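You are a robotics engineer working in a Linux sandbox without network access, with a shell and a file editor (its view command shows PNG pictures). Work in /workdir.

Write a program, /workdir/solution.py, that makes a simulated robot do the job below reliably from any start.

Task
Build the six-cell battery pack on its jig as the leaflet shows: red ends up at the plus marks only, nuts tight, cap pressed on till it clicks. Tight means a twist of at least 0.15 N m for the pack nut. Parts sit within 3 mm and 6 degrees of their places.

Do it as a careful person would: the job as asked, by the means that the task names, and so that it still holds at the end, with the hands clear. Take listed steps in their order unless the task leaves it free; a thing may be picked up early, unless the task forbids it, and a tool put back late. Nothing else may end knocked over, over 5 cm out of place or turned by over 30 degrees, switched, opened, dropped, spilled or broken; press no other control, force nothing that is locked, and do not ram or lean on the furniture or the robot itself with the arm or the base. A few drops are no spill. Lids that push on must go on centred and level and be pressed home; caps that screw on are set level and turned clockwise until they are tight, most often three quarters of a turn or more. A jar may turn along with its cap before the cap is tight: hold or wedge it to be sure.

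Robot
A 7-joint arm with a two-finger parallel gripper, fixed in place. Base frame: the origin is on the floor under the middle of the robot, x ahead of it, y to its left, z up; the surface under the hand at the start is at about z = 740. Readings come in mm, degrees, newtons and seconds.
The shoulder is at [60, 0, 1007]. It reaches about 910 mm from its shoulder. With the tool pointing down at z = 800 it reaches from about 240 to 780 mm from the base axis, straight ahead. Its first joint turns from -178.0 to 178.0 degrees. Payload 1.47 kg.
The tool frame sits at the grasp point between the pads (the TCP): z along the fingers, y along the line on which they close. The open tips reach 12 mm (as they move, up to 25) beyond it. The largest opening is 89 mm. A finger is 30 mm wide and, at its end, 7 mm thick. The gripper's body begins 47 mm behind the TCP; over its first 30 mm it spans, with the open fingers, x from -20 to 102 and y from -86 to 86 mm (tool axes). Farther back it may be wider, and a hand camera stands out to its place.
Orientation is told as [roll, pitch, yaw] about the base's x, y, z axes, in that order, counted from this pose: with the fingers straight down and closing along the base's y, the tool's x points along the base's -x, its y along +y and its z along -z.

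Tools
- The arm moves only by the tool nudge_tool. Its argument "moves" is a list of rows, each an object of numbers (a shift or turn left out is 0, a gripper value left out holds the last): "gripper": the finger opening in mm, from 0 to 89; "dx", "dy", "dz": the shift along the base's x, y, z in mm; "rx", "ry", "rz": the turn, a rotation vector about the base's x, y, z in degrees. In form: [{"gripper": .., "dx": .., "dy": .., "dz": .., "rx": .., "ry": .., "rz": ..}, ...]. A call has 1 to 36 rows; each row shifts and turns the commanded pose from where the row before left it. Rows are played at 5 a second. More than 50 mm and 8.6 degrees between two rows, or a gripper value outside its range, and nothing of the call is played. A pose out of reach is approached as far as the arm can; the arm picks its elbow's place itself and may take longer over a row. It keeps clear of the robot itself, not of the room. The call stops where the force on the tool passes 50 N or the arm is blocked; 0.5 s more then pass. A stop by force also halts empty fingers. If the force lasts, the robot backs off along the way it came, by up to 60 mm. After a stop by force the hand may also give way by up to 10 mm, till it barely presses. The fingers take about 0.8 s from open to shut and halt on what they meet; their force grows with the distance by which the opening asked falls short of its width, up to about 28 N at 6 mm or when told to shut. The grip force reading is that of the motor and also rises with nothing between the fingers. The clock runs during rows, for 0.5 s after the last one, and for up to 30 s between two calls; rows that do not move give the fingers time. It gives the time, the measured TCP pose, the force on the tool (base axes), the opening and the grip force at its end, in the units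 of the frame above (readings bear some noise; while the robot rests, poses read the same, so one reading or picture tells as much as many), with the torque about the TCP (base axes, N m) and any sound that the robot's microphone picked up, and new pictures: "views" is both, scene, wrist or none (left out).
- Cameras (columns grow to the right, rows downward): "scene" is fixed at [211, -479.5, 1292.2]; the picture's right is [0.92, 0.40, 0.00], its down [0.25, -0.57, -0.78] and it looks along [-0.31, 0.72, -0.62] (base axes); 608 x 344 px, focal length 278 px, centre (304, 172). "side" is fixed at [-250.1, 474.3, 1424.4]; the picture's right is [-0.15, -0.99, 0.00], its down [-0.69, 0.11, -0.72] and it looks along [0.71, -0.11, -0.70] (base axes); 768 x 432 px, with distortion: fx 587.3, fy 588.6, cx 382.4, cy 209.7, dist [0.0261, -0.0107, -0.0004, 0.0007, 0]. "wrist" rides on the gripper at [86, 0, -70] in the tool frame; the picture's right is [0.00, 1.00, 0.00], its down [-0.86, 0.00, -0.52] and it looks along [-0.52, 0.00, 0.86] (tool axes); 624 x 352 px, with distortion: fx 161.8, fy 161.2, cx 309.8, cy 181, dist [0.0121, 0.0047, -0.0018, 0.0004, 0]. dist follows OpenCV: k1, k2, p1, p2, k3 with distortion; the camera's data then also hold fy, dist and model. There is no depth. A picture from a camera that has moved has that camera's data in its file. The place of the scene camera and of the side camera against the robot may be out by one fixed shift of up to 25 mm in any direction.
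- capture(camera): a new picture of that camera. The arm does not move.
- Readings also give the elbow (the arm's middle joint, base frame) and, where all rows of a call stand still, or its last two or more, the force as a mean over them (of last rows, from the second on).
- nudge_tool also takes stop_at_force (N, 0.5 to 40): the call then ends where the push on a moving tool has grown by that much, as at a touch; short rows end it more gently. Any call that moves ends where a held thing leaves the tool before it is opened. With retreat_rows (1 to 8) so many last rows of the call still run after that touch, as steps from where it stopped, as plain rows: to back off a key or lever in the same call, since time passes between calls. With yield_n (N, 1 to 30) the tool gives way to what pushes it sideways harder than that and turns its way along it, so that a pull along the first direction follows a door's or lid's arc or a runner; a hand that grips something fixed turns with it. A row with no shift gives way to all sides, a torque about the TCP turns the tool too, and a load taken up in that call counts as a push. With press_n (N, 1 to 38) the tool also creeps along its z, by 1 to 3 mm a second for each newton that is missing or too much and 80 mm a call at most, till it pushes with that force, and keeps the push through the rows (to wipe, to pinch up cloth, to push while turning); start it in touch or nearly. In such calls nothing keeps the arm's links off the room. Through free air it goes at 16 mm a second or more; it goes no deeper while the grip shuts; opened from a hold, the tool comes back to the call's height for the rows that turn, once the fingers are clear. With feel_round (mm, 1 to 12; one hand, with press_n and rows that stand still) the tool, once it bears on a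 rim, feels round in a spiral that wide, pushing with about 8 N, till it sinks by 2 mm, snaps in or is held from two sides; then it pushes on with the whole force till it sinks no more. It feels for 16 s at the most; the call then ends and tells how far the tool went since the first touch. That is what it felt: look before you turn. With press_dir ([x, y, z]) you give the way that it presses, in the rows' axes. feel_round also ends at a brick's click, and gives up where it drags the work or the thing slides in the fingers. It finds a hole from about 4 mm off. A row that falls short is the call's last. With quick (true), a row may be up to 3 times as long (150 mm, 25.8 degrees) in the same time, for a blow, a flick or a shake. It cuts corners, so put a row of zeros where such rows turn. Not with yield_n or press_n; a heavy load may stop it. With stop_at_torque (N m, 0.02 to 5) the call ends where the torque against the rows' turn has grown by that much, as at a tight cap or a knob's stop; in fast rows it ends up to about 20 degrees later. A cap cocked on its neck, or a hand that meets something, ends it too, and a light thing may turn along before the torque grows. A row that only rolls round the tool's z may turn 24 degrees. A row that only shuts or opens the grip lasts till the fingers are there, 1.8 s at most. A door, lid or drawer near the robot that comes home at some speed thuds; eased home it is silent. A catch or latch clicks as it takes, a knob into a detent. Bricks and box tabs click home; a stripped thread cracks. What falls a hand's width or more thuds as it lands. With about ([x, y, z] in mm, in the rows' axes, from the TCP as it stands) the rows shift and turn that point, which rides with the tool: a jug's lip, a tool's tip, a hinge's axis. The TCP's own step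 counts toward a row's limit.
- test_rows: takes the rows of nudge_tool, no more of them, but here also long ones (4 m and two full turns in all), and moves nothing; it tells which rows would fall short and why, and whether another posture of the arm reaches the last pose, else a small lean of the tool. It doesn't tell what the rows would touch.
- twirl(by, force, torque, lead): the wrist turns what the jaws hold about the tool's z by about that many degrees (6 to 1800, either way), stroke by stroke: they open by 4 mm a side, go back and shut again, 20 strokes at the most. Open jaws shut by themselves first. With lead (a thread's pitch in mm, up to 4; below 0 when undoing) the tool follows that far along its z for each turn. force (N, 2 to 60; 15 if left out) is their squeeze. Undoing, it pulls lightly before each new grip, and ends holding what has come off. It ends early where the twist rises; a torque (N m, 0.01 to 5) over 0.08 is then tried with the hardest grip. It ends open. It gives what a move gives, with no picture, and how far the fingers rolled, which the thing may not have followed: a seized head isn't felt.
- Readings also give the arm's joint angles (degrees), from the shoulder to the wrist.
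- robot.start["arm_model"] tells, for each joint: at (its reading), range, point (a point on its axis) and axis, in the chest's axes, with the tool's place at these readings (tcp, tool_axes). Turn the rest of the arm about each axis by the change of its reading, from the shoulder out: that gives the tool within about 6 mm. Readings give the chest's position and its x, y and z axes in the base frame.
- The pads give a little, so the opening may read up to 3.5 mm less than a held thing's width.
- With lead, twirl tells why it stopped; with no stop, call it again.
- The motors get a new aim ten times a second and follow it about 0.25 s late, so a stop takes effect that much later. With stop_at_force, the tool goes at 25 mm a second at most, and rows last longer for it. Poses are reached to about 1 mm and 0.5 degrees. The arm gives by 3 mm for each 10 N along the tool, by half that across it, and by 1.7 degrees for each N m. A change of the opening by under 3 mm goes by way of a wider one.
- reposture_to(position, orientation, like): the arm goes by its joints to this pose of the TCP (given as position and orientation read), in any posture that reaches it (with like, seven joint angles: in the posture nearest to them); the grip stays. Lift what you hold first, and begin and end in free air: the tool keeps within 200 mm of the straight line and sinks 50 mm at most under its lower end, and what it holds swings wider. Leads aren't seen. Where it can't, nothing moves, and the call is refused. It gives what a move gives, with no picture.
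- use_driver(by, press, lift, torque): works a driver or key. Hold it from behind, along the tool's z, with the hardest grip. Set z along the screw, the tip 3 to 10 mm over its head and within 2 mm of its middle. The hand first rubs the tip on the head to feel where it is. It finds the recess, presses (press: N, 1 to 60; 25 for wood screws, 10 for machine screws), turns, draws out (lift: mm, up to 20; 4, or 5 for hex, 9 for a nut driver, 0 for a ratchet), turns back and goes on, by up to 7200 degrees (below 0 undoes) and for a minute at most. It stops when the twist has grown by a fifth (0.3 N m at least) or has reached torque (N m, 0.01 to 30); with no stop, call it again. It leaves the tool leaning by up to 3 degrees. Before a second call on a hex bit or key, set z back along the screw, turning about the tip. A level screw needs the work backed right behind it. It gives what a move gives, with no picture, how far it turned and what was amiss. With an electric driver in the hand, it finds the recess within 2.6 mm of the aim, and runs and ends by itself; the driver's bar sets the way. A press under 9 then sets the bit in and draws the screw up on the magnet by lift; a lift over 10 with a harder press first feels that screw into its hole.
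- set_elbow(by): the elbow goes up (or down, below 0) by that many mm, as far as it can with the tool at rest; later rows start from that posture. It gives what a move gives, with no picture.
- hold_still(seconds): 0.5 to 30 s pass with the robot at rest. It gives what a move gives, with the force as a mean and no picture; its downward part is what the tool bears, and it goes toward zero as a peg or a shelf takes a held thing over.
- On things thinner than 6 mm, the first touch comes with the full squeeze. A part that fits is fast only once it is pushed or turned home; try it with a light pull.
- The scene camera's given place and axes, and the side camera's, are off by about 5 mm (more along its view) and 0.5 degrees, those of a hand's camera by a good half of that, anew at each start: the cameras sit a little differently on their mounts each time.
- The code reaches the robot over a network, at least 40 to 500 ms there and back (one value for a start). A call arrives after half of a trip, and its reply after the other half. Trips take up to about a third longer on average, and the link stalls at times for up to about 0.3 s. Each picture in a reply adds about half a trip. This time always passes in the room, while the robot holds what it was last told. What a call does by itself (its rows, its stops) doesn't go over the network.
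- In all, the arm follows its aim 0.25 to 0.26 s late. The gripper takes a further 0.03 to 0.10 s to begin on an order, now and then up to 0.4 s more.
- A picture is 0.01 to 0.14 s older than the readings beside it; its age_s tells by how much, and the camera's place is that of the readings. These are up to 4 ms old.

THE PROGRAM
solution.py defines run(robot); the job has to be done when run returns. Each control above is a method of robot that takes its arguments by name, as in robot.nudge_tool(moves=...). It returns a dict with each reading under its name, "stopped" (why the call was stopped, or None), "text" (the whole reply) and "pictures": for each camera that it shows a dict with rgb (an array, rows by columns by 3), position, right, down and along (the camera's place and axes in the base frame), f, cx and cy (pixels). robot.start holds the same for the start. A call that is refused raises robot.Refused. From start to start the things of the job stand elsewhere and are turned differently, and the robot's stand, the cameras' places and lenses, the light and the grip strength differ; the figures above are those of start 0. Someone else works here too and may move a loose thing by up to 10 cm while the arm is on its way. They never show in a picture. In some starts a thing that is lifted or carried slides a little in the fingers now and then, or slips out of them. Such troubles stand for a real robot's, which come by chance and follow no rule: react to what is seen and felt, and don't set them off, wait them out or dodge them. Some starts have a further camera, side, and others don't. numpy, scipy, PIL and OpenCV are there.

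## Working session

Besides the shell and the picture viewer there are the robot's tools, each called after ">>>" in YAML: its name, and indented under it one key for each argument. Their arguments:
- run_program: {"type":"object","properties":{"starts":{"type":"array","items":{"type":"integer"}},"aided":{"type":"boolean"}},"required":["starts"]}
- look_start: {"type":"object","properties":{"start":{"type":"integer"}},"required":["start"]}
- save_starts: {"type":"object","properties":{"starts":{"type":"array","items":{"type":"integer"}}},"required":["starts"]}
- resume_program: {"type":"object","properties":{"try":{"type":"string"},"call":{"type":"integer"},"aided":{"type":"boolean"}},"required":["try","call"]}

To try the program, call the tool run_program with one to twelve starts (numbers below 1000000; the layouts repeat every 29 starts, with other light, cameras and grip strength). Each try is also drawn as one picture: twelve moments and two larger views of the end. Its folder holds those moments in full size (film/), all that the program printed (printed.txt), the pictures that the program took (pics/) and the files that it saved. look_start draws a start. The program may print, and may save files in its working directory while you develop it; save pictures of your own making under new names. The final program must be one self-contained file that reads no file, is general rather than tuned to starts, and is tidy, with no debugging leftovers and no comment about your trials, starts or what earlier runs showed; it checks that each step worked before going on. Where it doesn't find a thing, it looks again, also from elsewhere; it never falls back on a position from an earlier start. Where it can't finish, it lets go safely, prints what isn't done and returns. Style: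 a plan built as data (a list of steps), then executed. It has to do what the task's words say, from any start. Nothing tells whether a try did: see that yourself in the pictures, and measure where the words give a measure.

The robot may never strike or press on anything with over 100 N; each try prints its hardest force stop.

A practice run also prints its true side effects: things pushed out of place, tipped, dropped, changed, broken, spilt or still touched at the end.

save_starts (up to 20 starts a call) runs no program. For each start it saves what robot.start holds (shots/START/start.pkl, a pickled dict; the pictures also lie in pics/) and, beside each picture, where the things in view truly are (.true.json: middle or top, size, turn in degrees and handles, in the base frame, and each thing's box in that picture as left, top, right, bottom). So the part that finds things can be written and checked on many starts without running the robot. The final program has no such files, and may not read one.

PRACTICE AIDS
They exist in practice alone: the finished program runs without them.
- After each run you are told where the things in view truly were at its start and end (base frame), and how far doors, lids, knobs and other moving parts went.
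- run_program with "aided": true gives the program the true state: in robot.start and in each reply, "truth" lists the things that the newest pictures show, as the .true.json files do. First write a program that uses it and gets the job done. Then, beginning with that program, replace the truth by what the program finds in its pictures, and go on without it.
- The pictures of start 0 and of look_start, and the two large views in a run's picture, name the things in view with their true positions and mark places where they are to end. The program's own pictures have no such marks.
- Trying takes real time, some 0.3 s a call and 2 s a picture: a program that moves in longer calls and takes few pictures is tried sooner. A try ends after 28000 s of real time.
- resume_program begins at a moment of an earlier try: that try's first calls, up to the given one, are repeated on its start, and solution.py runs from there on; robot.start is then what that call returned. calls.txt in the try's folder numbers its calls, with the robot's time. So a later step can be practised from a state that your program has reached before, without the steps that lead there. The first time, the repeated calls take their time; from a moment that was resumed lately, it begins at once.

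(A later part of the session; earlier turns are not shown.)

```bash
cd /workdir; sed -n 600,1120p solution.py
```

```text
class Photo:
    """One picture of the hand camera, with the hand's pose and opening at that time."""

    def __init__(self, picture, tool, opening, lens):
        self.rgb, self.tool, self.opening, self.lens = picture["rgb"], tool, opening, lens
        u, _, vt = np.linalg.svd(np.array([picture["right"], picture["down"], picture["along"]], float).T)
        self.given = pose(picture["position"], u @ vt)
        self.focal = np.array([picture["f"], picture.get("fy", picture["f"])], float)
        self.centre = np.array([picture["cx"], picture["cy"]], float)
        self.dist = np.array(picture.get("dist", np.zeros(5)), float)
        self.height, self.width = self.rgb.shape[:2]
        self.hand = self.hand_mask()
        self.balanced = self.balance()
        self.labels = self.classify()
        self.holes = self.dots()
        self.light = cv2.GaussianBlur(((self.balanced + 12) / 140) ** 2.2, (0, 0), 0.6)

    @property
    def frame(self):
        return self.given @ self.lens.mount

    @property
    def eye(self):
        return self.frame[:3, 3]

    def project(self, points):
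        """Pixels of points, and their depths."""
        frame = self.frame
        q = (np.asarray(points, float) - frame[:3, 3]) @ frame[:3, :3]
        depth = q[..., 2]
        x, y = (np.clip(q[..., i] / np.maximum(depth, 1e-3), -3, 3) for i in (0, 1))
        k1, k2, p1, p2, k3 = self.dist
        r = x * x + y * y
        radial = 1 + r * (k1 + r * (k2 + r * k3))
        flat = np.stack([x * radial + 2 * p1 * x * y + p2 * (r + 2 * x * x),
                         y * radial + p1 * (r + 2 * y * y) + 2 * p2 * x * y], -1)
        return flat * self.focal + self.centre, depth

    def rays(self, pixels):
        K = np.array([[self.focal[0], 0, self.centre[0]], [0, self.focal[1], self.centre[1]], [0, 0, 1]])
        flat = cv2.undistortPoints(np.array(pixels, float).reshape(-1, 1, 2), K, self.dist).reshape(-1, 2)
        return unit(np.c_[flat, np.ones(len(flat))] @ self.frame[:3, :3].T)

    def ground(self, pixels, z):
        """Where the pixels' rays reach the height z."""
        rays, eye = self.rays(pixels), self.eye
        return eye + rays * ((z - eye[2]) / np.minimum(rays[:, 2], -1e-3))[:, None]

    def hand_mask(self):
        mask = np.zeros((self.height, self.width), np.uint8)
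        for corners in (finger_solids(self.opening) + PALM).corners().reshape(-1, 8, 3):
            pixels, depth = self.project(apply(self.tool, corners))
            if (depth > 5).sum() > 2:
                cv2.fillConvexPoly(mask, cv2.convexHull(pixels[depth > 5].round().astype(np.int32)), 1)
        return cv2.dilate(mask, np.ones((5, 5), np.uint8)) > 0

    def balance(self):
        """The picture with the bench brought to one fixed colour and brightness."""
        rgb = self.rgb.astype(np.float32)
        if self.lens.cast is None:
            palm = np.median(rgb[-12:-2, int(0.4 * self.width):int(0.55 * self.width)].reshape(-1, 3), 0)
            cast = palm / palm[1] / (1.03, 1.0, 0.93)
        else:
            cast = self.lens.cast
        sample = rgb[::3, ::3][~self.hand[::3, ::3]]
        bench = BENCH_RGB * cast
        for width in (0.09, 0.05, 0.04):
            ratio = (sample + 1) / bench
            like = (np.abs(np.log(ratio[:, ::2] / ratio[:, 1:2])).max(1) < width) & (ratio[:, 1] > 0.35)
            if like.sum() > 400:
                bench = np.median(sample[like], 0)
        self.cast = bench / BENCH_RGB / (bench[1] / BENCH_RGB[1])
        return rgb * (BENCH_RGB / bench).astype(np.float32)

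    def classify(self):
        """One of COLOURS for each pixel."""
        soft = cv2.GaussianBlur(self.balanced, (0, 0), 0.5)
        hue, sat, val = cv2.split(cv2.cvtColor(soft, cv2.COLOR_RGB2HSV))
        chroma = sat * val
        tests = (("red", ((hue > 340) | (hue < 13)) & (sat > 0.40) & (chroma > 16)),
                 ("orange", (hue >= 13) & (hue < 37) & (sat > 0.52) & (chroma > 35)),
                 ("yellow", (hue >= 37) & (hue < 62) & (sat > 0.42) & (chroma > 40)),
                 ("green", (hue > 95) & (hue < 172) & (sat > 0.28) & (chroma > 18)),
                 ("blue", (hue > 200) & (hue < 245) & (sat > 0.43) & (chroma > 32)),
                 ("black", val < 62),
                 ("card", (hue > 30) & (hue < 80) & (sat > 0.11)),
                 ("bench", (hue > 185) & (hue < 228) & (sat > 0.14)),
                 ("metal", sat < 0.2))
        return np.select([t for _, t in tests], [COLOURS.index(c) for c, _ in tests], COLOURS.index("any")).astype(np.uint8)

    def dots(self):
        """How much each pixel is like a small dark hole in something lighter."""
        grey = cv2.GaussianBlur(self.balanced.mean(2), (0, 0), 0.7)
        best = np.zeros_like(grey)
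        for radius in (2.5, 4.0, 6.0):
            around = [cv2.warpAffine(grey, np.array([[1, 0, radius * np.cos(a)], [0, 1, radius * np.sin(a)]]), grey.shape[::-1],
                                     borderMode=cv2.BORDER_REPLICATE) for a in np.arange(12) * np.pi / 6]
            best = np.maximum(best, 1 - (grey + 10) / (np.min(around, 0) + 10))
        return np.clip(cv2.dilate(best, np.ones((3, 3), np.uint8)) / 0.2, 0, 1)

    def mask(self, colour):
        return (self.labels == COLOURS.index(colour)) & ~self.hand

    def plain_bench(self):
        """The pixels that surely show the bench, and not something else of a bluish grey."""
        hue, sat, val = cv2.split(cv2.cvtColor(cv2.GaussianBlur(self.balanced, (0, 0), 1.0), cv2.COLOR_RGB2HSV))
        return ndimage.minimum_filter(self.mask("bench"), 3) & (hue < 211) & (sat > 0.19) & (val > 75)

    def index(self, pixels):
        whole = np.round(pixels).astype(int)
        return np.clip(whole[..., 1], 0, self.height - 1), np.clip(whole[..., 0], 0, self.width - 1)

    def shows(self, points, blockers=None, margin=3):
        """Pixels of the points, and which of them are in plain view."""
        pixels, depth = self.project(points)
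        seen = (depth > 15) & (pixels > margin).all(-1) & (pixels < (self.width - 1 - margin, self.height - 1 - margin)).all(-1)
        seen &= ~self.hand[self.index(pixels)]
        if blockers is not None and seen.any():
            seen[seen] = ~blockers.hide(self.eye, points[seen])
        return pixels, seen


def sample(image, pixels):
    pixels = pixels.astype(np.float32)
    return cv2.remap(image, pixels[..., 0], pixels[..., 1], cv2.INTER_LINEAR, borderMode=cv2.BORDER_REPLICATE)


# ---------------------------------------------------------------- fitting shapes to pictures

class Thing:
    """A part and where it is believed to be."""

    def __init__(self, shape, T):
        self.shape, self.T = shape, T
        self.score = self.likeness = 0.0
        self.placed = self.doubtful = False

    @property
    def solids(self):
        return self.shape.solids.at(self.T)

    @property
    def middle(self):
        return apply(self.T, self.shape.middle)

    @property
    def merit(self):
        return self.score * max(self.likeness, 0) ** 0.5


def solids_of(things):
    return sum((thing.solids for thing in things), Solids())


class Prior:
    """A belief about a pose: spreads (mm, degrees) along the axes of a frame."""

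    def __init__(self, T, shift, turn, axes=None):
        self.T = T
        self.axes = np.eye(3) if axes is None else axes
        self.weights = 1 / np.r_[np.broadcast_to(shift, 3), np.radians(np.broadcast_to(turn, 3))]

    def rows(self, T):
        J = self.weights[:, None] * np.kron(np.eye(2), self.axes.T)
        return J, J @ np.r_[self.T[:3, 3] - T[:3, 3], cv2.Rodrigues(self.T[:3, :3] @ T[:3, :3].T)[0].ravel()]


def match_edges(photo, shape, T, reach, blockers):
    """Looks across each visible edge for its picture. Gives points, offsets (px), pulls, weights and polarities."""
    rows = shape.outline(apply(inverse(T), photo.eye))
    points = apply(T, rows[:, :3])
    pixels, seen = photo.shows(points, shape.solids.at(T) + blockers)
    if seen.sum() < 4:
        return None
    rows, points, pixels = rows[seen], points[seen], pixels[seen]
    along = photo.project(points + 0.5 * rows[:, 3:6] @ T[:3, :3].T)[0] - pixels
    inward = photo.project(points + 0.5 * rows[:, 6:9] @ T[:3, :3].T)[0] - pixels
    across = unit(along[:, ::-1] * (1, -1))
    across *= np.where((across * inward).sum(1) < 0, -1, 1)[:, None]
    steps = np.arange(-reach - 1.5, reach + 1.6, 0.5)
    line = pixels[:, None] + steps[None, :, None] * across[:, None]
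    profile = sample(photo.light, line)
    mean = cv2.blur(profile, (7, 1))[:, 1:-1]
    rise = profile[:, 2:] - profile[:, :-2]
    change = rise * 32 * mean ** -0.77
    grey = change.mean(2)
    strength = np.sqrt(grey ** 2 + 2.0 * ((change - grey[..., None]) ** 2).sum(2))
    peak = np.zeros_like(strength, bool)
    peak[:, 2:-2] = (strength[:, 2:-2] >= strength[:, 1:-3]) & (strength[:, 2:-2] > strength[:, 3:-1])
    wanted = rows[:, 12:13]
    inside = photo.labels[photo.index(line[:, 1:-1] + 2.0 * across[:, None])]
    outside = photo.labels[photo.index(line[:, 1:-1] - 2.0 * across[:, None])]
    agrees = np.where(wanted == COLOURS.index("any"), 1.0, 0.5 + 0.5 * (inside == wanted) - 0.2 * (outside == wanted))
    merit = np.sqrt(strength) * peak * agrees * np.exp(-0.5 * (steps[1:-1] / (0.9 * reach)) ** 2)
    best = np.clip(merit.argmax(1), 2, strength.shape[1] - 3)
    n = np.arange(len(best))
    at = strength[n, best]
    slope = (rise * (change[n, best] / mean[n, best] ** 0.77)[:, None]).sum(2)
    top = best
    for _ in range(2):
        top = np.clip(top + np.argmax([slope[n, top + k] for k in (-1, 0, 1)], 0) - 1, 1, slope.shape[1] - 2)
    before, crest, after = (slope[n, top + k] for k in (-1, 0, 1))
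    offset = steps[1:-1][top] + 0.25 * np.clip((before - after) / np.minimum(before - 2 * crest + after, -1e-6), -1, 1)
    found = (merit[n, best] > 0) & ~photo.hand[photo.index(pixels + offset[:, None] * across)]
    frame = photo.frame
    q = (points - frame[:3, 3]) @ frame[:3, :3]
    scaled = across * photo.focal
    pull = np.c_[scaled, -(scaled * q[:, :2]).sum(1) / q[:, 2]] / q[:, 2:] @ frame[:3, :3].T
    density = np.minimum(1.0, 0.5 * np.linalg.norm(along, axis=1) * 2 * shape.step)
    expected = rows[:, 13] * density
    weight = expected * found * np.clip((at - 1.5) / 5.0, 0, 1)
    return points, offset, pull, weight, grey[n, best] / (at + 1e-6), expected


def fit(things, photos, priors, reaches=(4, 3, 2, 2), blockers=None, lens=None):
    """Moves the things until their edges lie on those in the photos; with a lens, finds its mount as well.

    Gives the spread of each unknown.
    """
    size = 6 * len(things) + 7
    blockers = blockers or [Solids()] * len(things)
    for reach in reaches:
        blocks = []
        for (i, thing), photo in itertools.product(enumerate(things), photos):
            found = match_edges(photo, thing.shape, thing.T, reach, blockers[i])
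            if found is not None:
                points, offset, pull, weight, polarity, _ = found
                J = np.zeros((len(points), size))
                J[:, 6 * i:6 * i + 6] = np.c_[pull, np.cross(points - thing.T[:3, 3], pull)]
                if lens is not None:
                    axes = photo.frame[:3, :3]
                    J[:, -7:-1] = -np.c_[pull @ axes, np.cross(points - photo.eye, pull) @ axes]
                J[:, -1] = polarity
                blocks.append((J, offset, weight))
        H, g = np.zeros((size, size)), np.zeros(size)
        beliefs = [(6 * i, prior, thing.T) for i, (prior, thing) in enumerate(zip(priors, things))]
        beliefs.append((size - 7, Prior(np.eye(4), 4.0, 0.4), np.eye(4) if lens is None else lens.mount))
        for start, prior, T in beliefs:
            J, r = prior.rows(T)
            H[start:start + 6, start:start + 6] += J.T @ J
            g[start:start + 6] += J.T @ r
        H[-1, -1] = 1 / 0.15 ** 2
        step, information = np.zeros(size), H
        if blocks:
            J, offset, weight = (np.concatenate(part) for part in zip(*blocks))
            for scale in (0.6 * reach, 0.35 * reach, 0.22 * reach):
                w = weight / (1 + ((offset - J @ step) / scale) ** 2) ** 1.5 / 0.7 ** 2
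                information = H + J.T @ (J * w[:, None])
                step = np.linalg.solve(information, g + J.T @ (w * offset))
        for i, thing in enumerate(things):
            thing.T = twisted(thing.T, step[6 * i:6 * i + 6])
        if lens is not None:
            lens.mount = twisted(lens.mount, step[-7:-1])
    return np.sqrt(np.diag(np.linalg.inv(information)))


def evidence(thing, photos, blockers=Solids()):
    """The share of a thing's visible edges and of its colours that the photos bear out, and how much is visible."""
    edges, colours = np.zeros(2), np.zeros(2)
    shape, T = thing.shape, thing.T
    for photo in photos:
        found = match_edges(photo, shape, T, 2.5, blockers)
        if found is not None:
            _, offset, _, weight, _, expected = found
            edges += (weight * np.exp(-0.5 * (offset / 0.7) ** 2)).sum(), expected.sum()
        points = apply(T, shape.spots[:, :3])
        pixels, seen = photo.shows(points, thing.solids + blockers)
        seen &= (unit(photo.eye - points) * (shape.spots[:, 3:6] @ T[:3, :3].T)).sum(1) > 0.25
        colours += (photo.labels[photo.index(pixels)] == shape.spots[:, 6])[seen].sum(), seen.sum()
    return edges[0] / (edges[1] + 2), (colours[0] + 0.25) / (colours[1] + 0.5), edges[1]


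# ---------------------------------------------------------------- finding parts

class Hull:
    """For a grid of points from a floor up, the share of the photos in which each shows in each colour."""

    def __init__(self, photos, centre, reach, step, top=84, floor=0.0):
        self.low = np.array([centre[0] - reach, centre[1] - reach, TABLE + floor])
        self.step = step
        axes = [np.arange(0, span + 1, step) for span in (2 * reach, 2 * reach, top)]
        self.size = np.array([len(axis) for axis in axes])
        points = (np.stack(np.meshgrid(*axes, indexing="ij"), -1).reshape(-1, 3) + self.low).astype(np.float32)
        votes, views = np.zeros((len(COLOURS), len(points)), np.float32), np.zeros(len(points), np.float32)
        for photo in photos:
            pixels, seen = photo.shows(points)
            seen = np.flatnonzero(seen)
            at = photo.index(pixels[seen])
            weight = (200 / np.maximum(np.linalg.norm(points[seen] - photo.eye, axis=1), 150)) ** 2
            votes[photo.labels[at], seen] += weight
            votes[-1, seen] += weight * photo.holes[at]
            views[seen] += weight
        self.share = dict(zip(COLOURS, (votes / (views + 0.03)).reshape(-1, *self.size)))

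    def mark_strays(self, known):
        """Notes where something small stands on the bench that is none of the known solids."""
        points = np.indices((*self.size[:2], 1)).reshape(3, -1).T * self.step + self.low + 8 * Z
        taken = ((1 - self.read("bench", points)) * (known.clearance(points) > 3)).reshape(self.size[:2])
        radius = np.hypot(*np.mgrid[-8:9, -8:9]) * self.step
        core, rim = radius < 8, (radius > 17) & (radius < 25)
        strays = ndimage.correlate(taken, core / core.sum() - 1.5 * rim / rim.sum(), mode="nearest")
        self.share["stray"] = np.repeat(np.maximum(strays, 0)[..., None], self.size[2], 2)

    def read(self, colour, points):
        at = ((points - self.low) / self.step).reshape(-1, 3).T
        return ndimage.map_coordinates(self.share[colour], at, order=1, mode="nearest").reshape(points.shape[:-1])

    def sweep(self, shape, stances):
        """For each of the stances, the shape's likeness at each place on the grid."""
        margin = int(shape.radius / self.step) + 6
        padded = {colour: np.pad(self.share[colour], ((margin,) * 2, (margin,) * 2, (0, 0)), "edge").transpose(2, 0, 1).copy()
                  for colour, _, _ in shape.probes}
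        for T in stances:
            score = np.zeros(self.size[:2], np.float32)
            for colour, weight, points in shape.probes:
                total = np.zeros_like(score)
                for x, y, z in (apply(T, points) / self.step).round().astype(int) + (margin, margin, 0):
                    total += padded[colour][min(max(z, 0), self.size[2] - 1), x:x + self.size[0], y:y + self.size[1]]
                score += weight / len(points) * total
            yield score

    def likeness(self, shape, places, turns):
        """How well the shape's colours are borne out in each of these poses."""
        score = np.zeros(len(places))
        for colour, weight, points in shape.probes:
            score += weight * self.read(colour, places[:, None] + points @ turns.transpose(0, 2, 1)).mean(1)
        foot = places[:, 2] + (turns[:, 2] @ shape.corners.T).min(1) - self.low[2]
        return score - 0.03 * np.maximum(-foot - 1.5, 0) - 0.01 * np.maximum(foot - 22, 0)

    def climb(self, shape, T, random):
        """The likeliest pose near T, and its score."""
        place, turn = apply(T, shape.middle), T[:3, :3]
        for spread in (4, 3, 3, 2, 2, 1.5, 1, 1):
            steps = random.normal(0, spread, (80, 3)) * np.where(shape.extent > 100, 1.5, 0.7)
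            twists = (random.normal(0, spread, (80, 3)) * shape.freedom) @ turn.T * (Z if shape.small else 1)
            turns = Rotation.from_rotvec(twists).as_matrix() @ turn
            best = np.argsort(-self.likeness(shape, place + steps @ turn.T - turns @ shape.middle, turns))[:8]
            place, turn = place + turn @ steps[best].mean(0), cv2.Rodrigues(twists[best].mean(0))[0] @ turn
        T = pose(place - turn @ shape.middle, turn)
        return self.likeness(shape, T[None, :3, 3], T[None, :3, :3])[0], T

    def guesses(self, shape, count):
        """The likeliest poses of a shape, so many for each way to lie, with their likenesses."""
        xs, ys = np.indices(self.size[:2])
        random = np.random.default_rng(0)
        for family in shape.stances:
            scores = np.array(list(self.sweep(shape, family)))
            best, stance = scores.max(0), scores.argmax(0)
            for _ in range(count):
                x, y = np.unravel_index(best.argmax(), best.shape)
                if best[x, y] > 0.2:
                    yield self.climb(shape, shifted(family[stance[x, y]], self.low + self.step * np.array([x, y, 0])), random)
                best[np.hypot(xs - x, ys - y) * self.step < 10 + 0.2 * shape.radius] = 0


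def resting_axis(shape, T):
    """The pose with a round part's y turned upward, and the axis of the part that comes nearest to pointing up."""
    if shape.round and 1 < tilt_of(T) < 179:
        T = T @ level((0, 0, 0), heading(T[2, :2]) - 90)
    return T, shape.ups[np.argmax(shape.ups @ T[2, :3])]


def lean_of(thing):
    """How far a thing is from lying flat on one of its faces."""
    T, up = resting_axis(thing.shape, thing.T)
    return angle(T[:3, :3] @ up, Z)


def sunk(thing):
    """How far a thing reaches below the bench top."""
    return TABLE - apply(thing.T, thing.shape.corners)[:, 2].min()


def turned(shape, T, R):
    """The pose T, turned by R about the part's middle."""
    return pose(apply(T, shape.middle) - R @ T[:3, :3] @ shape.middle, R @ T[:3, :3])


def on_bench(thing):
    """Lays a thing flat on the bench, and gives the belief that it stays so."""
    thing.T = level(np.r_[thing.T[:2, 3], TABLE], heading(thing.T[:3, 0]))
    return Prior(thing.T, (6, 6, 0.02), (0.01, 0.01, 5))


def score_of(thing, photos, blockers):
    """How well the photos bear a thing out (0 to 1), and how much of it they show."""
    edges, colours, amount = evidence(thing, photos, blockers)
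    return edges * (colours + thing.shape.gloss * (1 - colours)), amount


def refine(thing, photos, blockers, reaches=(4, 3, 2, 2)):
    """Fits a thing to the nearest photos that show it, flat if it is nearly so, and scores it."""
    shape, middle = thing.shape, thing.middle
    photos = [photo for photo in photos if not shape.small or photo.shows(middle[None])[1][0]]
    photos = sorted(photos, key=lambda photo: np.linalg.norm(photo.eye - middle))[:6 if shape.small else 9]
    if shape.grips:
        fit([thing], photos, [Prior(thing.T, 4, 8)], reaches, [blockers])
        thing.T, up = resting_axis(shape, thing.T)
        if lean_of(thing) < shape.slack:
            thing.T = turned(shape, thing.T, swing(thing.T[:3, :3] @ up, Z))
            fit([thing], photos, [Prior(thing.T, 3, (0.02, 0.02, 5))], (2, 2), [blockers])
    else:
        fit([thing], photos, [on_bench(thing)], reaches, [blockers])
    thing.score, amount = score_of(thing, photos, blockers)
    return amount * (thing.score - 0.3)


def polish(thing, merit, photos, blockers):
    """Fits a thing anew from poses round its own, and a small one from all its stances too; gives the best."""
    shape, idle = thing.shape, 0
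    for attempt in range(5):
        starts = [shifted(thing.T, step * axis) for axis, step in grid(thing.T[:3, :3].T, (-6, 6))]
        if shape.small and attempt % 2:
            floor = np.r_[thing.middle[:2], TABLE + max(-sunk(thing) - 4, 0)]
            starts = [shifted(T, floor) for family in shape.stances for T in family if apply(T, shape.corners)[:, 2].min() < 1]
        rivals = [Thing(shape, T) for T in starts]
        merits = [refine(rival, photos, blockers) if sunk(rival) < 8 else -np.inf for rival in rivals]
        idle += 1
        if max(merits) > merit + 0.05 * abs(merit):
            thing, merit, idle = rivals[np.argmax(merits)], max(merits), 0
        if idle > shape.small or thing.score > 0.65:
            break
    return thing


def detect(shape, count, hull, photos, known, hints=(), wanted=1):
    """Things of a shape that fit the photos and don't take up the room of known ones, best first.

    count is the number of guesses for each way to lie. A hint, or a long part, may lie among the placed parts.
    """
    blockers = solids_of(known)

    def shared(thing, others):
        return (solids_of(others).clearance(apply(thing.T, shape.core)) < 1.5).mean()

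    def twice(thing, others):
        return any(np.linalg.norm((other.middle - thing.middle)[:2]) < 0.9 * shape.extent[:2].min()
                   for other in others if other.shape is shape)

    if shape.small:
        hull.mark_strays(blockers)
    tries = []
    for i, T in enumerate([*hints, *(T for _, T in hull.guesses(shape, count))]):
        thing = Thing(shape, T)
        rivals = [other for other in known if not (other.placed and (i < len(hints) or shape.long))]
        if shared(thing, rivals) < 0.6:
            tries.append((refine(thing, photos, blockers), thing, rivals))
    found = []
    for merit, thing, rivals in sorted(tries, key=lambda entry: -entry[0]):
        if twice(thing, known + found) or np.linalg.norm(thing.middle[:2]) < BASE_RADIUS:
            continue
        if shape.grips and 0.2 < thing.score < 0.6 and len(found) < (len(hints) if shape.small else wanted + 2):
            thing = polish(thing, merit, photos, blockers)
        if sunk(thing) < 4 and shared(thing, rivals + found) < 0.3 and not twice(thing, known + found):
            around = np.array(ring(shape.radius + 10, [TABLE + 2])) + thing.middle * (1, 1, 0)
            homely = np.maximum(hull.read("bench", around), blockers.clearance(around) < 5).mean()
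            thing.likeness = hull.likeness(shape, thing.T[None, :3, 3], thing.T[None, :3, :3])[0] * min(0.2 + 1.3 * homely, 1)
            found.append(thing)
    return sorted(found, key=lambda thing: -thing.merit)


def face_patch(photos, T, points, normal, blockers):
    """Colours (photos by points by 3) of points on a part's face, from the photos that show them all."""
    points, normal, patches = apply(T, points), T[:3, :3] @ normal, []
    for photo in photos:
        pixels, seen = photo.shows(points, blockers)
        if seen.all() and unit(photo.eye - points.mean(0)) @ normal > 0.35:
            patches.append(sample(photo.balanced, pixels[None])[0])
    return np.array(patches).reshape(-1, len(points), 3)


def redness(holder, photos, side, blockers):
    """For each slot, how red the mark is on this side of the holder; nan where it isn't seen."""
    values = []
    for x in SLOTS:
        colours = face_patch(photos, holder.T, grid(x + np.arange(-5, 6), [15.2 * side], range(11, 22)), side * Y, blockers)
        excess = np.percentile((colours[..., 0] - colours[..., 1]) / (colours[..., 0] + 40), 85, axis=1)
        values.append(excess.mean() if len(colours) else np.nan)
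    return np.array(values)


def hollowness(cap, photos, end):
    """How much darker than its rim the inside of one of the cap's ends is; nan if it isn't seen."""
    xs = (-9.6, -9.0, 9.0, 9.6, -6, -4, 4, 6)
    colours = face_patch(photos, cap.T, grid(xs, (-2, 0, 2), [CAP_TOP * (end > 0)]), end * Z, None)
    if not len(colours):
        return np.nan
    rim, pit = np.log(colours[..., 0] + 5).reshape(len(colours), 2, -1).mean((0, 2))
    return rim - pit


def stereo(left, right, search=96):
    """Surface points from two photos taken side by side."""
    across = unit(right.eye - left.eye)
    if across @ left.frame[:3, 0] < 0:
        return stereo(right, left)
    ahead = unit(np.cross(across, left.frame[:3, 1]))
    focal = left.focal[0]
    columns, rows = np.meshgrid(np.arange(-search, left.width), np.arange(left.height))
    rays = np.dstack([(columns - left.centre[0]) / focal, (rows - left.centre[1]) / focal, np.ones(rows.shape)])
    rays = rays @ [across, np.cross(ahead, across), ahead]
    images, usable = [], []
    for photo in (left, right):
        pixels, seen = photo.shows(photo.eye + 100 * rays)
        images.append(np.clip(sample(photo.balanced, pixels) * seen[..., None], 0, 255).astype(np.uint8))
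        usable.append(ndimage.minimum_filter(seen, 9))
    matcher = cv2.StereoSGBM_create(0, search, 5, P1=300, P2=2400, disp12MaxDiff=1, uniquenessRatio=15,
                                    speckleWindowSize=150, speckleRange=2, mode=cv2.STEREO_SGBM_MODE_HH)
    shift = matcher.compute(*images) / 16
    texture = ndimage.uniform_filter(np.abs(ndimage.gaussian_filter(images[0].mean(2), 1, order=(0, 1))), 3)
    good = (shift > 8) & ((texture > 1.2) | (images[0].max(2) < 75)) & usable[0]
    good &= usable[1][rows, np.clip(columns + search - shift.round().astype(int), 0, rows.shape[1] - 1)]
    return left.eye + rays[good] * (focal * np.linalg.norm(right.eye - left.eye) / shift[good])[:, None]


# ---------------------------------------------------------------- the arm

TOOL_DOWN = np.diag([-1.0, 1.0, -1.0])
CAMERA = np.array([86.0, 0.0, -70.0])
WRIST_RADIUS = 75.0
```

```bash
cd /workdir; sed -n 1120,1640p solution.py
```

```text
WRIST_RADIUS = 75.0


class Trouble(Exception):
    """A step didn't go as intended."""


def hand_axes(bearing, pitch=0.0, roll=0.0):
    """Tool axes with the camera toward the bearing; pitch lifts the camera (31 makes it look straight down)."""
    return spin(Z, bearing + 180) @ spin(Y, pitch) @ spin(X, roll) @ TOOL_DOWN


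class Kinematics:
    def __init__(self, start):
        model = start["arm_model"]
        chest = np.array(start["chest position"], float)
        self.at = np.array(model["at"], float)
        self.range = np.array(model["range"], float)
        self.points = np.array(model["point"], float) + chest
        self.axes = unit(model["axis"])
        u, _, vt = np.linalg.svd(np.array(model["tool_axes"], float).T)
        self.tcp = pose(np.array(model["tcp"]) + chest, u @ vt)
        self.shoulder = self.points[0]
        self.cross = np.array([np.cross(np.eye(3), a) for a in self.axes])

    def forward(self, joints):
        """Tool poses, and the joints' points and axes, for rows of joint angles."""
        turns = np.radians(joints - self.at)
        R, p = np.tile(np.eye(3), (len(joints), 1, 1)), np.zeros((len(joints), 3))
        points, axes = [], []
        for i, K in enumerate(self.cross):
            points.append(R @ self.points[i] + p)
            axes.append(R @ self.axes[i])
            a = turns[:, i, None, None]
            R = R @ (np.eye(3) + np.sin(a) * K + (1 - np.cos(a)) * (K @ K))
            p = points[-1] - R @ self.points[i]
        return R @ self.tcp[:3, :3], R @ self.tcp[:3, 3] + p, np.stack(points, 1), np.stack(axes, 1)

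    def bearing(self, p):
        return heading(p[:2] - self.shoulder[:2])

    def solve(self, poses):
        """Elbow-up joint angles for the poses, and how many degrees each has to spare (below 0: out of reach)."""
        poses = np.array(poses).reshape(-1, 4, 4)
        wrist = poses[:, :3, 3] - 150 * poses[:, :3, 2] - self.shoulder
        joints = np.tile([0.0, 10.0, 0.0, 110.0, 0.0, 60.0, 0.0], (len(poses), 1))
        joints[:, 0] = np.degrees(np.arctan2(wrist[:, 1], wrist[:, 0]))
        joints[:, 6] = wrap(joints[:, 0] - np.degrees(np.arctan2(poses[:, 1, 0], poses[:, 0, 0])))
        free = [0, 1, 3, 4, 5, 6]
        for _ in range(25):
            R, p, points, axes = self.forward(joints)
            miss = np.c_[(poses[:, :3, 3] - p) / 300, Rotation.from_matrix(poses[:, :3, :3] @ R.transpose(0, 2, 1)).as_rotvec()]
            J = np.concatenate([np.cross(axes, p[:, None] - points) / 300, axes], 2)[:, free]
            step = np.linalg.solve(J @ J.transpose(0, 2, 1) + 1e-3 * np.eye(6), J @ miss[..., None])[..., 0]
            joints[:, free] += np.degrees(step / np.maximum(1, np.abs(step).max(1, keepdims=True) / 0.4))
        joints[:, 6] = wrap(joints[:, 6])
        spare = np.minimum(joints - self.range[:, 0], self.range[:, 1] - joints)
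        spare[:, 1] = np.minimum(joints[:, 1] + 45, spare[:, 1])
        spare[:, 3] = np.minimum(joints[:, 3] - 25, spare[:, 3] + 3)
        spare[:, 6] -= 25
        return joints, np.where(np.linalg.norm(miss, axis=1) < 0.004, spare.min(1), -90)

    def strain(self, poses, obstacles):
        """A cost for each pose that grows toward the ends of the arm's reach, and as the wrist comes near to things."""
        joints, spare = self.solve(poses)
        spare = np.minimum(spare, obstacles.distances(self.forward(joints)[2][:, 5]) - WRIST_RADIUS)
        return np.where(spare < 0, np.inf, (np.maximum(30 - spare, 0) / 10) ** 2 + np.abs(joints[:, 6]) / 150)

    def within_reach(self, poses):
        """The poses, each moved toward the shoulder or away from it if the arm needs that."""
        poses, steps = list(poses), sorted(range(-150, 121, 10), key=abs)
        for i in np.flatnonzero(self.solve(poses)[1] < 0):
            outward = unit((poses[i][:3, 3] - self.shoulder) * (1, 1, 0))
            tries = [shifted(poses[i], step * outward) for step in steps]
            poses[i] = tries[np.argmax(self.solve(tries)[1] > 0)]
        return poses

    def split(self, T, wrist):
        """A tool pose as a lean (rotation vector) and a camera bearing from the outward direction that suits the wrist angle."""
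        lean = swing(-Z, T[:3, 2])
        return rotvec(lean), wrap(heading(lean.T @ T[:3, 0]) - self.bearing(T[:3, 3]) + wrist) - wrist

    def between(self, A, B, wrist, step, turn=7.5):
        """Poses from A to B, on an arc round the shoulder; from its angle at A, the wrist turns the way that keeps off its stop."""
        ends = []
        for T, angle_there in ((A, wrist), (B, self.solve(B)[0][0, 6])):
            lean, roll = self.split(T, angle_there)
            ends.append(np.r_[np.linalg.norm((T[:3, 3] - self.shoulder)[:2]), T[2, 3], self.bearing(T[:3, 3]), roll, lean])
        change = ends[1] - ends[0]
        if abs(wrap(change[3])) < 20:
            change[3] = wrap(change[3])
        length = np.linalg.norm([*change[:2], np.radians(change[2]) * max(ends[0][0], ends[1][0])])
        n = np.ceil(max(1, length / step, (abs(change[2] + change[3]) + np.linalg.norm(change[4:])) / turn))
        poses = []
        for radius, z, bearing, roll, *lean in ends[0] + np.outer(np.arange(1, n + 1) / n, change):
            place = self.shoulder * (1, 1, 0) + spin(Z, bearing) @ (radius, 0, z)
            poses.append(pose(place, cv2.Rodrigues(np.radians(lean))[0] @ hand_axes(bearing + roll)))
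        return poses


class Arm:
    """The robot's controls, with the pose last commanded kept beside the pose read."""

    def __init__(self, robot):
        self.robot = robot
        self.reading = robot.start
        self.kinematics = Kinematics(robot.start)
        self.lens = Lens()
        self.aim, self.trust = self.tool, 1
        self.heard = ""

    @property
    def tool(self):
        R = Rotation.from_euler("xyz", self.reading["orientation"], degrees=True).as_matrix()
        return pose(self.reading["position"], R @ TOOL_DOWN)

    @property
    def opening(self):
        return self.reading["gripper_width"]

    @property
    def contorted(self):
        """Whether the arm is far from its elbow-up posture for the pose it is in."""
        usual = self.kinematics.solve(self.tool)[0][0]
        return np.abs(usual - self.reading["joint angles"])[[1, 3, 5]].max() > 60

    @property
    def stopped(self):
        return self.reading.get("stopped") or "the pose is out of reach"

    def call(self, name, **arguments):
        try:
            reply = getattr(self.robot, name)(**arguments)
        except self.robot.Refused as refusal:
            raise Trouble(f"{name} was refused: {refusal}") from None
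        if "position" in reply:
            self.reading = reply
        self.heard += str(reply.get("heard") or "")
        return reply

    def lose_aim(self):
        self.aim, self.trust = self.tool, 1

    def photo(self, reply=None):
        reply = reply or self.call("capture", camera="wrist")
        return Photo(reply["pictures"]["wrist"], self.tool, self.opening, self.lens)

    def rows(self, poses):
        rows = []
        for A, B in zip([self.aim] + poses, poses):
            values = np.r_[B[:3, 3].round(1) - A[:3, 3].round(1), rotvec(B[:3, :3] @ A[:3, :3].T)]
            rows.append(dict(zip(("dx", "dy", "dz", "rx", "ry", "rz"), map(float, values.round(4)))))
        return rows

    def follow(self, poses, grip=None, **options):
        """Plays the poses in order; tells whether the last was reached without a stop.

        Each move ends a little off at random, so the commanded pose is taken from the mean over the last few.
        """
        legs, poses = zip([self.aim] + poses, poses), []
        for A, B in legs:
            n = int(np.ceil(max(np.divide(gap(A, B), (48, 8.2)))))
            poses += [blend(A, B, k / n) for k in range(1, n)] + [B]
        for first in range(0, len(poses), 36):
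            part = poses[first:first + 36]
            rows = self.rows(part)
            if grip is not None:
                rows[0]["gripper"] = float(grip)
            reply = self.call("nudge_tool", moves=rows, **options)
            if reply["stopped"] or "out of reach" in reply["text"]:
                self.lose_aim()
                return False
            self.aim = part[-1]
        self.trust = 1 if "press_n" in options else min(self.trust + 1, 4)
        self.aim = blend(self.aim, self.tool, 1 / self.trust)
        return True

    def between(self, A, B, step):
        return self.kinematics.between(A, B, self.reading["joint angles"][6], step)

    def line(self, target, step=40.0, rest=0, **options):
        return self.follow(self.between(self.aim, target, step) + [target] * rest, **options)

    def go(self, poses, grip=None, **options):
        """A move through free air."""
        if poses and not self.follow(poses, grip, **options):
            raise Trouble(f"a move ended early: {self.stopped}")

    def glide(self, target, step=40.0):
        self.go(self.between(self.aim, target, step) + [target])

    def grip(self, opening, rows=1):
        self.call("nudge_tool", moves=[{"gripper": float(opening)}] * rows)
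        return self.opening

    def raise_elbow(self):
        """Brings the elbow back up if it has drifted to one side, where the wrist would run out of range."""
        if abs(self.reading["joint angles"][2]) > 30:
            self.call("set_elbow", by=300)

    def reposture(self, T):
        """Goes to the pose by the joints, with the elbow up."""
        angles = Rotation.from_matrix(T[:3, :3] @ TOOL_DOWN).as_euler("xyz", degrees=True)
        self.call("reposture_to", position=T[:3, 3].tolist(), orientation=angles.tolist(),
                  like=self.kinematics.solve(T)[0][0].tolist())
        self.lose_aim()


# ---------------------------------------------------------------- what is on the bench

# Each shape, how many there are, and how many guesses of each stance to try when all the bench is searched.
KIT = ((HOLDER, 1, 3), (SPACER, 1, 2), (BOARD, 1, 2), (CELL, 6, 9), (STAND, 1, 4), (TRAY, 1, 4), (PEGBOARD, 1, 4),
       (CAP, 1, 6), (NUT, 2, 14))
OPEN = 89.0
ZONE = 420.0


def opaque(points, photos):
    """Those of the points through which no photo shows the bench."""
    for photo in photos:
        pixels, seen = photo.shows(points)
        points = points[~(seen & photo.plain_bench[photo.index(pixels)])]
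    return points


def substantial(points):
    """The points without the small clumps that hang in the air."""
    pairs = KDTree(points).query_pairs(25, output_type="ndarray")
    _, clump = connected_components(coo_array((np.ones(len(pairs)), pairs.T), (len(points),) * 2))
    return points[(np.bincount(clump)[clump] > 15) | np.isin(clump, clump[points[:, 2] < TABLE + 70])]


class Obstacles:
    """Surface points of the things about, and of the clutter, to keep a moving body away from."""

    def __init__(self, things, clutter):
        self.things, self.tests = things, 0
        clouds = [apply(thing.T, thing.shape.skin) for thing in things] + [clutter]
        self.points = np.concatenate(clouds)
        self.tree = KDTree(self.points)
        self.owner = np.repeat(np.arange(len(clouds)), [len(cloud) for cloud in clouds])

    def distances(self, points):
        return np.minimum(self.tree.query(points)[0], points[:, 2] - TABLE)

    def gaps(self, body, poses, limit=20.0):
        """The body's least distance, over the poses, to each thing, then to the clutter, then to the bench."""
        gaps = np.full(len(self.things) + 2, limit)
        for T in poses:
            self.tests += 1
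            balls = self.tree.query_ball_point(apply(T, body.frames[:, :3, 3]), np.linalg.norm(body.half, axis=1) + limit)
            near = np.unique(np.concatenate(balls)).astype(int)
            np.minimum.at(gaps, self.owner[near], body.clearance((self.points[near] - T[:3, 3]) @ T[:3, :3]))
            gaps[-1] = min(gaps[-1], body.bounds(T)[0][2] - TABLE)
        return gaps


class Bench:
    """The things found so far, points on everything else that stands up, and the bare parts of the bench."""

    def __init__(self):
        self.jig, self.things, self.missing = None, [], []
        self.clutter = np.zeros((0, 3))
        self.bare = self.corner = self.step = None

    def all(self, shape, placed=None):
        return [thing for thing in self.things if thing.shape is shape and placed in (None, thing.placed)]

    def others(self, *things):
        return [thing for thing in self.things if thing not in things]

    def obstacles(self, *without):
        return Obstacles(self.others(*without), self.clutter)

    def covers(self, thing):
        return np.linalg.norm(thing.middle - self.jig.middle) < ZONE

    def fence_in(self):
        """Takes the bench to be crowded beyond the zone that is surveyed."""
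        fence = [spin(Z, a) @ (radius, 0, 75) for a, radius in grid(np.arange(0, 360, 1.5), ZONE + np.arange(50, 150, 30))]
        self.clutter = np.r_[self.clutter, self.jig.T[:3, 3] + fence]

    def add_clutter(self, pair, photos):
        """Notes what a stereo pair shows above the bench. Tall things are taken to go on behind what is seen of them."""
        points = stereo(*pair)
        points = opaque(points[(points[:, 2] > TABLE + 12) & (points[:, 2] < TABLE + 320)], photos)
        cells, counts = np.unique((points / 8).round(), axis=0, return_counts=True)
        points = substantial(8 * cells[counts > 2])
        tall = points[points[:, 2] > TABLE + 100]
        behind = np.concatenate([tall + depth * unit((tall - pair[0].eye) * (1, 1, 0)) for depth in range(12, 73, 12)])
        self.clutter = np.unique(np.r_[self.clutter, points, opaque(8 * (behind / 8).round(), photos)], axis=0)

    def claim(self, thing, margin=16):
        """Drops the clutter that is part of a known thing."""
        self.clutter = self.clutter[thing.solids.clearance(self.clutter) > margin]

    def map_bare(self, hull):
        """Notes where the bench is bare, or will be once the parts are gone."""
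        self.corner, self.step = hull.low[:2], hull.step
        points = np.indices((*hull.size[:2], 1)).reshape(3, -1).T * self.step + hull.low + 5 * Z
        parts = solids_of(thing for thing in self.things if thing.shape.grips and not thing.doubtful)
        bare = np.pad((hull.share["bench"][:, :, 0] > 0.5) | (parts.clearance(points) < 20).reshape(hull.size[:2]), 1)
        covered = (self.clutter[self.clutter[:, 2] > TABLE + 100, :2] - self.corner) / self.step + 1
        bare[tuple(np.clip(covered.round().astype(int), 0, len(bare) - 1).T)] = False
        self.bare = ndimage.distance_transform_edt(bare)[1:-1, 1:-1] * self.step

    def room(self, points):
        """How far the bench is bare round each point."""
        at = (points[..., :2] - self.corner) / self.step
        return ndimage.map_coordinates(self.bare, np.moveaxis(at, -1, 0), order=1)


# ---------------------------------------------------------------- moving among the things

Grasp = namedtuple("Grasp", "cost hold point width opening")
Move = namedtuple("Move", "cost grasp start goal blockers")
PITCHES = (0, 12, -12, 25, -25, 40, -40)
SITES_TRIED, PATIENCE = 16, 6000
STANDOFF = 40.0
HEADROOM = 105.0
RELEASE = 10.0


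@functools.cache
def grasps_of(shape, with_rough):
    """Families of ways to grip a shape, one for each attitude of the hand; a hold is the tool's pose in the part's frame."""
    families = []
    for (point, across, width, bites, cost, rough), side, face, pitch in grid(shape.grips, (1, -1), range(0, 360, 90), PITCHES):
        if with_rough or not rough:
            y, z = side * across, spin(across, face + pitch) @ np.roll(across, 1)
            axes = np.c_[np.cross(y, z), y, z]
            family = [Grasp(cost + abs(pitch) / 30 + bites[bite] + 9 / spare + abs(aside) / 3,
                            pose(point + axes @ (aside, 0, bite - tip_reach(width)), axes), point, width, width + spare)
                      for bite, spare, aside in grid(bites, (18, 9), (0, 5, -5, 9, -9))]
            families.append(sorted(family, key=lambda grasp: grasp.cost))
    return families


def lean_cost(tools):
    """A cost for the hand's lean in each of the poses."""
    lean = np.degrees(np.arccos(np.clip(-tools[:, 2, 2], -1, 1)))
    return np.where((lean < 80) & (np.abs(tools[:, 2, 1]) < 0.85), (lean / 20) ** 1.5, np.inf)


def way_out(T):
    """The most upward direction in which the fingers slide off what is between them."""
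    return unit(Z - T[:3, 1] * T[2, 1])


class Mover:
    """Chooses grips and routes that keep the hand, and what it holds, off everything else."""

    def __init__(self, robot):
        self.arm, self.bench = Arm(robot), Bench()
        self.kinematics = self.arm.kinematics
        self.held = self.hold = None
        self.mishaps = []
        self.chance = np.random.default_rng(0)

    def body(self, opening):
        hand = hand_solids(opening)
        return hand + self.held.shape.solids.at(inverse(self.hold)) if self.held else hand

    def rise(self, T, height, step):
        """Poses from T up to that height, as straight as the arm's reach allows."""
        climb = max(height - T[2, 3], 0)
        return [T] + self.kinematics.within_reach(shifted(T, h * Z) for h in np.linspace(0, climb, int(climb / step) + 2)[1:])

    def stand_clear(self):
        self.arm.lose_aim()
        self.arm.follow(self.rise(self.arm.aim, 1000, 30))

    def reset_posture(self):
        arm = self.arm
        self.stand_clear()
        bearing = self.kinematics.bearing(arm.aim[:3, 3])
        arm.reposture(pose(self.kinematics.shoulder * (1, 1, 0) + spin(Z, bearing) @ (400, 0, 1020), hand_axes(bearing, 10)))

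    def travel(self, target, opening=None):
        """Up as far as needed, across, and down to the target; feeling the way where that leads close by the clutter."""
        if self.arm.contorted:
            self.reset_posture()
        between, within_reach, start = self.arm.between, self.kinematics.within_reach, self.arm.aim
        obstacles = self.bench.obstacles(self.held)
        body = self.body(max(opening or 0, self.arm.opening))
        lowest = max(start[2, 3], target[2, 3])
        if gap(start, target)[0] > 60:
            lowest = max(lowest, *(T[2, 3] + TABLE + HEADROOM - body.bounds(T)[0][2] for T in (start, target)))
        for height in np.arange(lowest, max(lowest + 1, 1120), 15):
            up, over = within_reach(shifted(T, (height - T[2, 3]) * Z) for T in (start, target))
            if obstacles.gaps(body, [up] + within_reach(between(up, over, 25))).min() > 14:
                break
        else:
            raise Trouble("there is no clear way")
        step = 30 if self.held else 45
        if gap(start, up)[0] > 2:
            self.arm.go(self.rise(start, height, step)[1:] + [up])
        self.arm.raise_elbow()
        down, body = self.rise(target, height, 25)[::-1] + [target], self.body(opening or self.arm.opening)
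        clear = np.cumprod([obstacles.gaps(body, [T])[-2] > 12 for T in down]).sum()
        self.arm.go(within_reach(between(up, over, step)) + down[:clear], opening)
        self.arm.go(down[clear:], stop_at_force=5)

    def crowding(self, obstacles, T, grasp, opening, movable):
        """The cost of bringing the hand to T and closing it from that opening, and the movable things in its way."""
        shut = T @ pose((0, 0, tip_reach(grasp.width) - tip_reach(opening)))
        gaps = np.inf
        for poses in ([shut], [shifted(T, d * way_out(T)) for d in (18, STANDOFF)]):
            gaps = np.minimum(gaps, obstacles.gaps(hand_solids(opening), poses, 12.0))
            blockers = [thing for thing, distance in zip(obstacles.things, gaps) if distance < 2 and thing in movable]
            fixed = np.array([thing not in blockers for thing in obstacles.things] + [True, False])
            if gaps[fixed].min() < 0.5:
                return np.inf, []
        mishaps = sum(np.less(gap(T, other), (20, 35)).all() for other in self.mishaps)
        return (((12 - gaps[fixed]) / 5) ** 2).sum() + 50 * len(blockers) + 15 * mishaps, blockers

    def efforts(self, obstacles, family, sites):
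        """For each grasp of the family and each (cost, pose) of the part, the cost with the arm's effort added."""
        tools = np.array([T for _, T in sites])[None] @ np.array([grasp.hold for grasp in family])[:, None]
        lowest = (tools[..., 2, :3] @ hand_solids(family[0].width).corners().T).min(2) + tools[..., 2, 3]
        costs = np.where(lowest > TABLE + 1, lean_cost(tools[0]) + [cost for cost, _ in sites], np.inf)
        possible = np.isfinite(costs).any(0)
        if possible.any():
            balls = CORE[:, :3] @ tools[0, :, :3, :3].transpose(0, 2, 1) + tools[0, :, None, :3, 3]
            room = (obstacles.tree.query(balls, distance_upper_bound=80)[0] - CORE[:, 3]).min(1)
            costs += np.where(room > 0, np.maximum(25 - room, 0) / 8, np.inf)
            possible &= room > 0
        if possible.any():
            costs[:, possible] += self.kinematics.strain(tools[0, possible], obstacles)
        return costs

    def roomiest(self, obstacles, grasp, opening, sites, costs, movable, bound):
        """The site at which the grasp costs least, if less than the bound: its cost, its pose and what is in the way."""
        best = (np.inf, None, [])
        for i in np.argsort(costs)[:SITES_TRIED]:
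            if costs[i] >= min(best[0], bound):
                break
            cost, blockers = self.crowding(obstacles, sites[i][1] @ grasp.hold, grasp, opening, movable)
            if costs[i] + cost < best[0]:
                best = (costs[i] + cost, sites[i][1], blockers)
        return best

    def in_the_way(self, thing, T, heights, margin, movable):
        """The movable things that the thing would meet at these heights over the pose T."""
        gaps = Obstacles(movable, np.zeros((0, 3))).gaps(thing.shape.solids, [shifted(T, h * Z) for h in heights])
        return [other for other, distance in zip(movable, gaps) if distance < margin]

    def choose(self, thing, goals, movable, rough=False):
        """The best grip that takes the thing to one of the goals, given as (cost, pose), or None.

        In a rough grip, the fingers need not be square to a small thing or to a long one's cross-section.
        """
        if not goals:
            return None
        starts = [(0, thing.T @ twin) for twin in thing.shape.twins[:None if thing.shape.round else 1]]
        if rough and not thing.shape.round:
            axis, step = (Z, 15) if thing.shape.small else (thing.T[:3, 0], 8)
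            starts += [(3 + 3 * abs(n), turned(thing.shape, thing.T, spin(axis, n * step))) for n in (1, -1, 2, -2)]
        here, there = self.bench.obstacles(), self.bench.obstacles(thing)
        ends, families = [np.array([T for _, T in sites]) for sites in (starts, goals)], grasps_of(thing.shape, rough)
        least = [family[0].cost + sum(lean_cost(poses @ family[0].hold).min() for poses in ends) for family in families]
        best = Move(np.inf, None, None, None, [])
        for i in np.argsort(least):
            if least[i] + min(cost for cost, _ in goals) >= best.cost or here.tests + there.tests > PATIENCE:
                break
            for grasp, picks, places in zip(families[i], self.efforts(here, families[i], starts), self.efforts(there, families[i], goals)):
                if grasp.cost + picks.min() + places.min() < best.cost:
                    spare = best.cost - grasp.cost
                    pick, start, near = self.roomiest(here, grasp, grasp.opening, starts, picks, movable, spare - places.min())
                    if pick < spare:
                        place, goal, far = self.roomiest(there, grasp, grasp.width + RELEASE, goals, places, movable, spare - pick)
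                        if pick + place < spare:
                            best = Move(grasp.cost + pick + place, grasp, start, goal, far + near)
        if best.grasp is None:
            return None
        return best._replace(blockers=self.in_the_way(thing, best.goal, (0, 15, 30, 45), 4.0, movable)
                             + self.in_the_way(thing, thing.T, (6, 15, 30), -2.0, movable) + best.blockers)

    def free_places(self, thing, up, keep_off=(), wanted=None):
        """Poses on bare bench, as (cost, pose), in which the thing rests with that axis of its own up.

        If another axis is to be turned up next, there should be room for a leaning hand, most of all on that side.
        """
        shape, bench = thing.shape, self.bench
        stance = pose(R=swing(up, Z))
        stance = shifted(stance, (*-apply(stance, shape.middle)[:2], -apply(stance, shape.skin)[:, 2].min()))
        outline = apply(stance, shape.skin[::max(1, len(shape.skin) // 60)])
        spots = np.array(grid(*(np.arange(-360, 361, 20) + c for c in bench.jig.T[:2, 3] + self.chance.uniform(-10, 10, 2)), [TABLE]))
        outward = (spots - self.kinematics.shoulder) * (1, 1, 0)
        astray = np.maximum(np.abs(np.linalg.norm(outward, axis=1) - 480) - 100, 0)
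        costs = np.linalg.norm(spots - thing.middle, axis=1) / 150 + np.where(astray < 130, astray / 50, np.inf)
        costs[bench.room(spots) < 14] = np.inf
        others = solids_of(bench.others(thing))
        costs += np.maximum(70 - solids_of([bench.jig, *keep_off]).clearance(spots), 0) / 8
        costs += np.maximum(50 - np.minimum(bench.room(spots), others.clearance(spots)), 0) / 10
        if wanted is not None:
            costs += np.maximum(150 - bench.obstacles(thing).tree.query(spots + 130 * Z)[0], 0) / 12
            if angle(thing.T[:3, :3] @ up, Z) < 20:
                costs += 10 * (np.linalg.norm(spots - thing.middle, axis=1) < 40)
        places = []
        while len(places) < (960 if shape.small else 480) and np.isfinite(costs.min()):
            i, before = np.argmin(costs), len(places)
            for yaw in heading(bench.jig.T[:3, 0]) + np.arange(0, 360, 30) + shape.small * self.chance.uniform(0, 30):
                footprint, T = apply(level(spots[i], yaw), outline), level(spots[i], yaw) @ stance
                if bench.room(footprint).min() > 10 and others.clearance(footprint).min() > 18:
                    side = np.zeros(3) if wanted is None else T[:3, :3] @ wanted * (1, 1, 0)
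                    tight = np.maximum(50 - others.clearance(spots[i] + 20 * Z + np.outer((50, 100), side)), 0).sum() / 20
                    places.append((costs[i] + 4 * max(side @ unit(outward[i]) + 0.5, 0) + tight, T))
            costs[np.linalg.norm(spots - spots[i], axis=1) < (1 if len(places) == before else 30 if shape.small else 42)] = np.inf
        return places


# ---------------------------------------------------------------- looking

# Camera places in the jig's frame, the camera's side, and its pitch. Each high one gives a stereo pair.
SURVEY = (((-30, -110, 280), 180, 25), ((-250, -110, 300), 180, 25), ((-220, 30, 300), 180, 30),
          ((-70, -20, 190), 180, 5), ((70, -20, 190), 0, 5), ((60, 30, 280), 0, 20), ((200, -100, 300), 0, 25))
CAMERA_AXES = np.array([[0.0, 1.0, 0.0], [-0.86, 0.0, -0.52], [-0.52, 0.0, 0.86]])
SURE = 0.42
FLOORS = (0, 30, 76)  # What a fallen part may lie on: the bench, the holder, the top of the pack.
```

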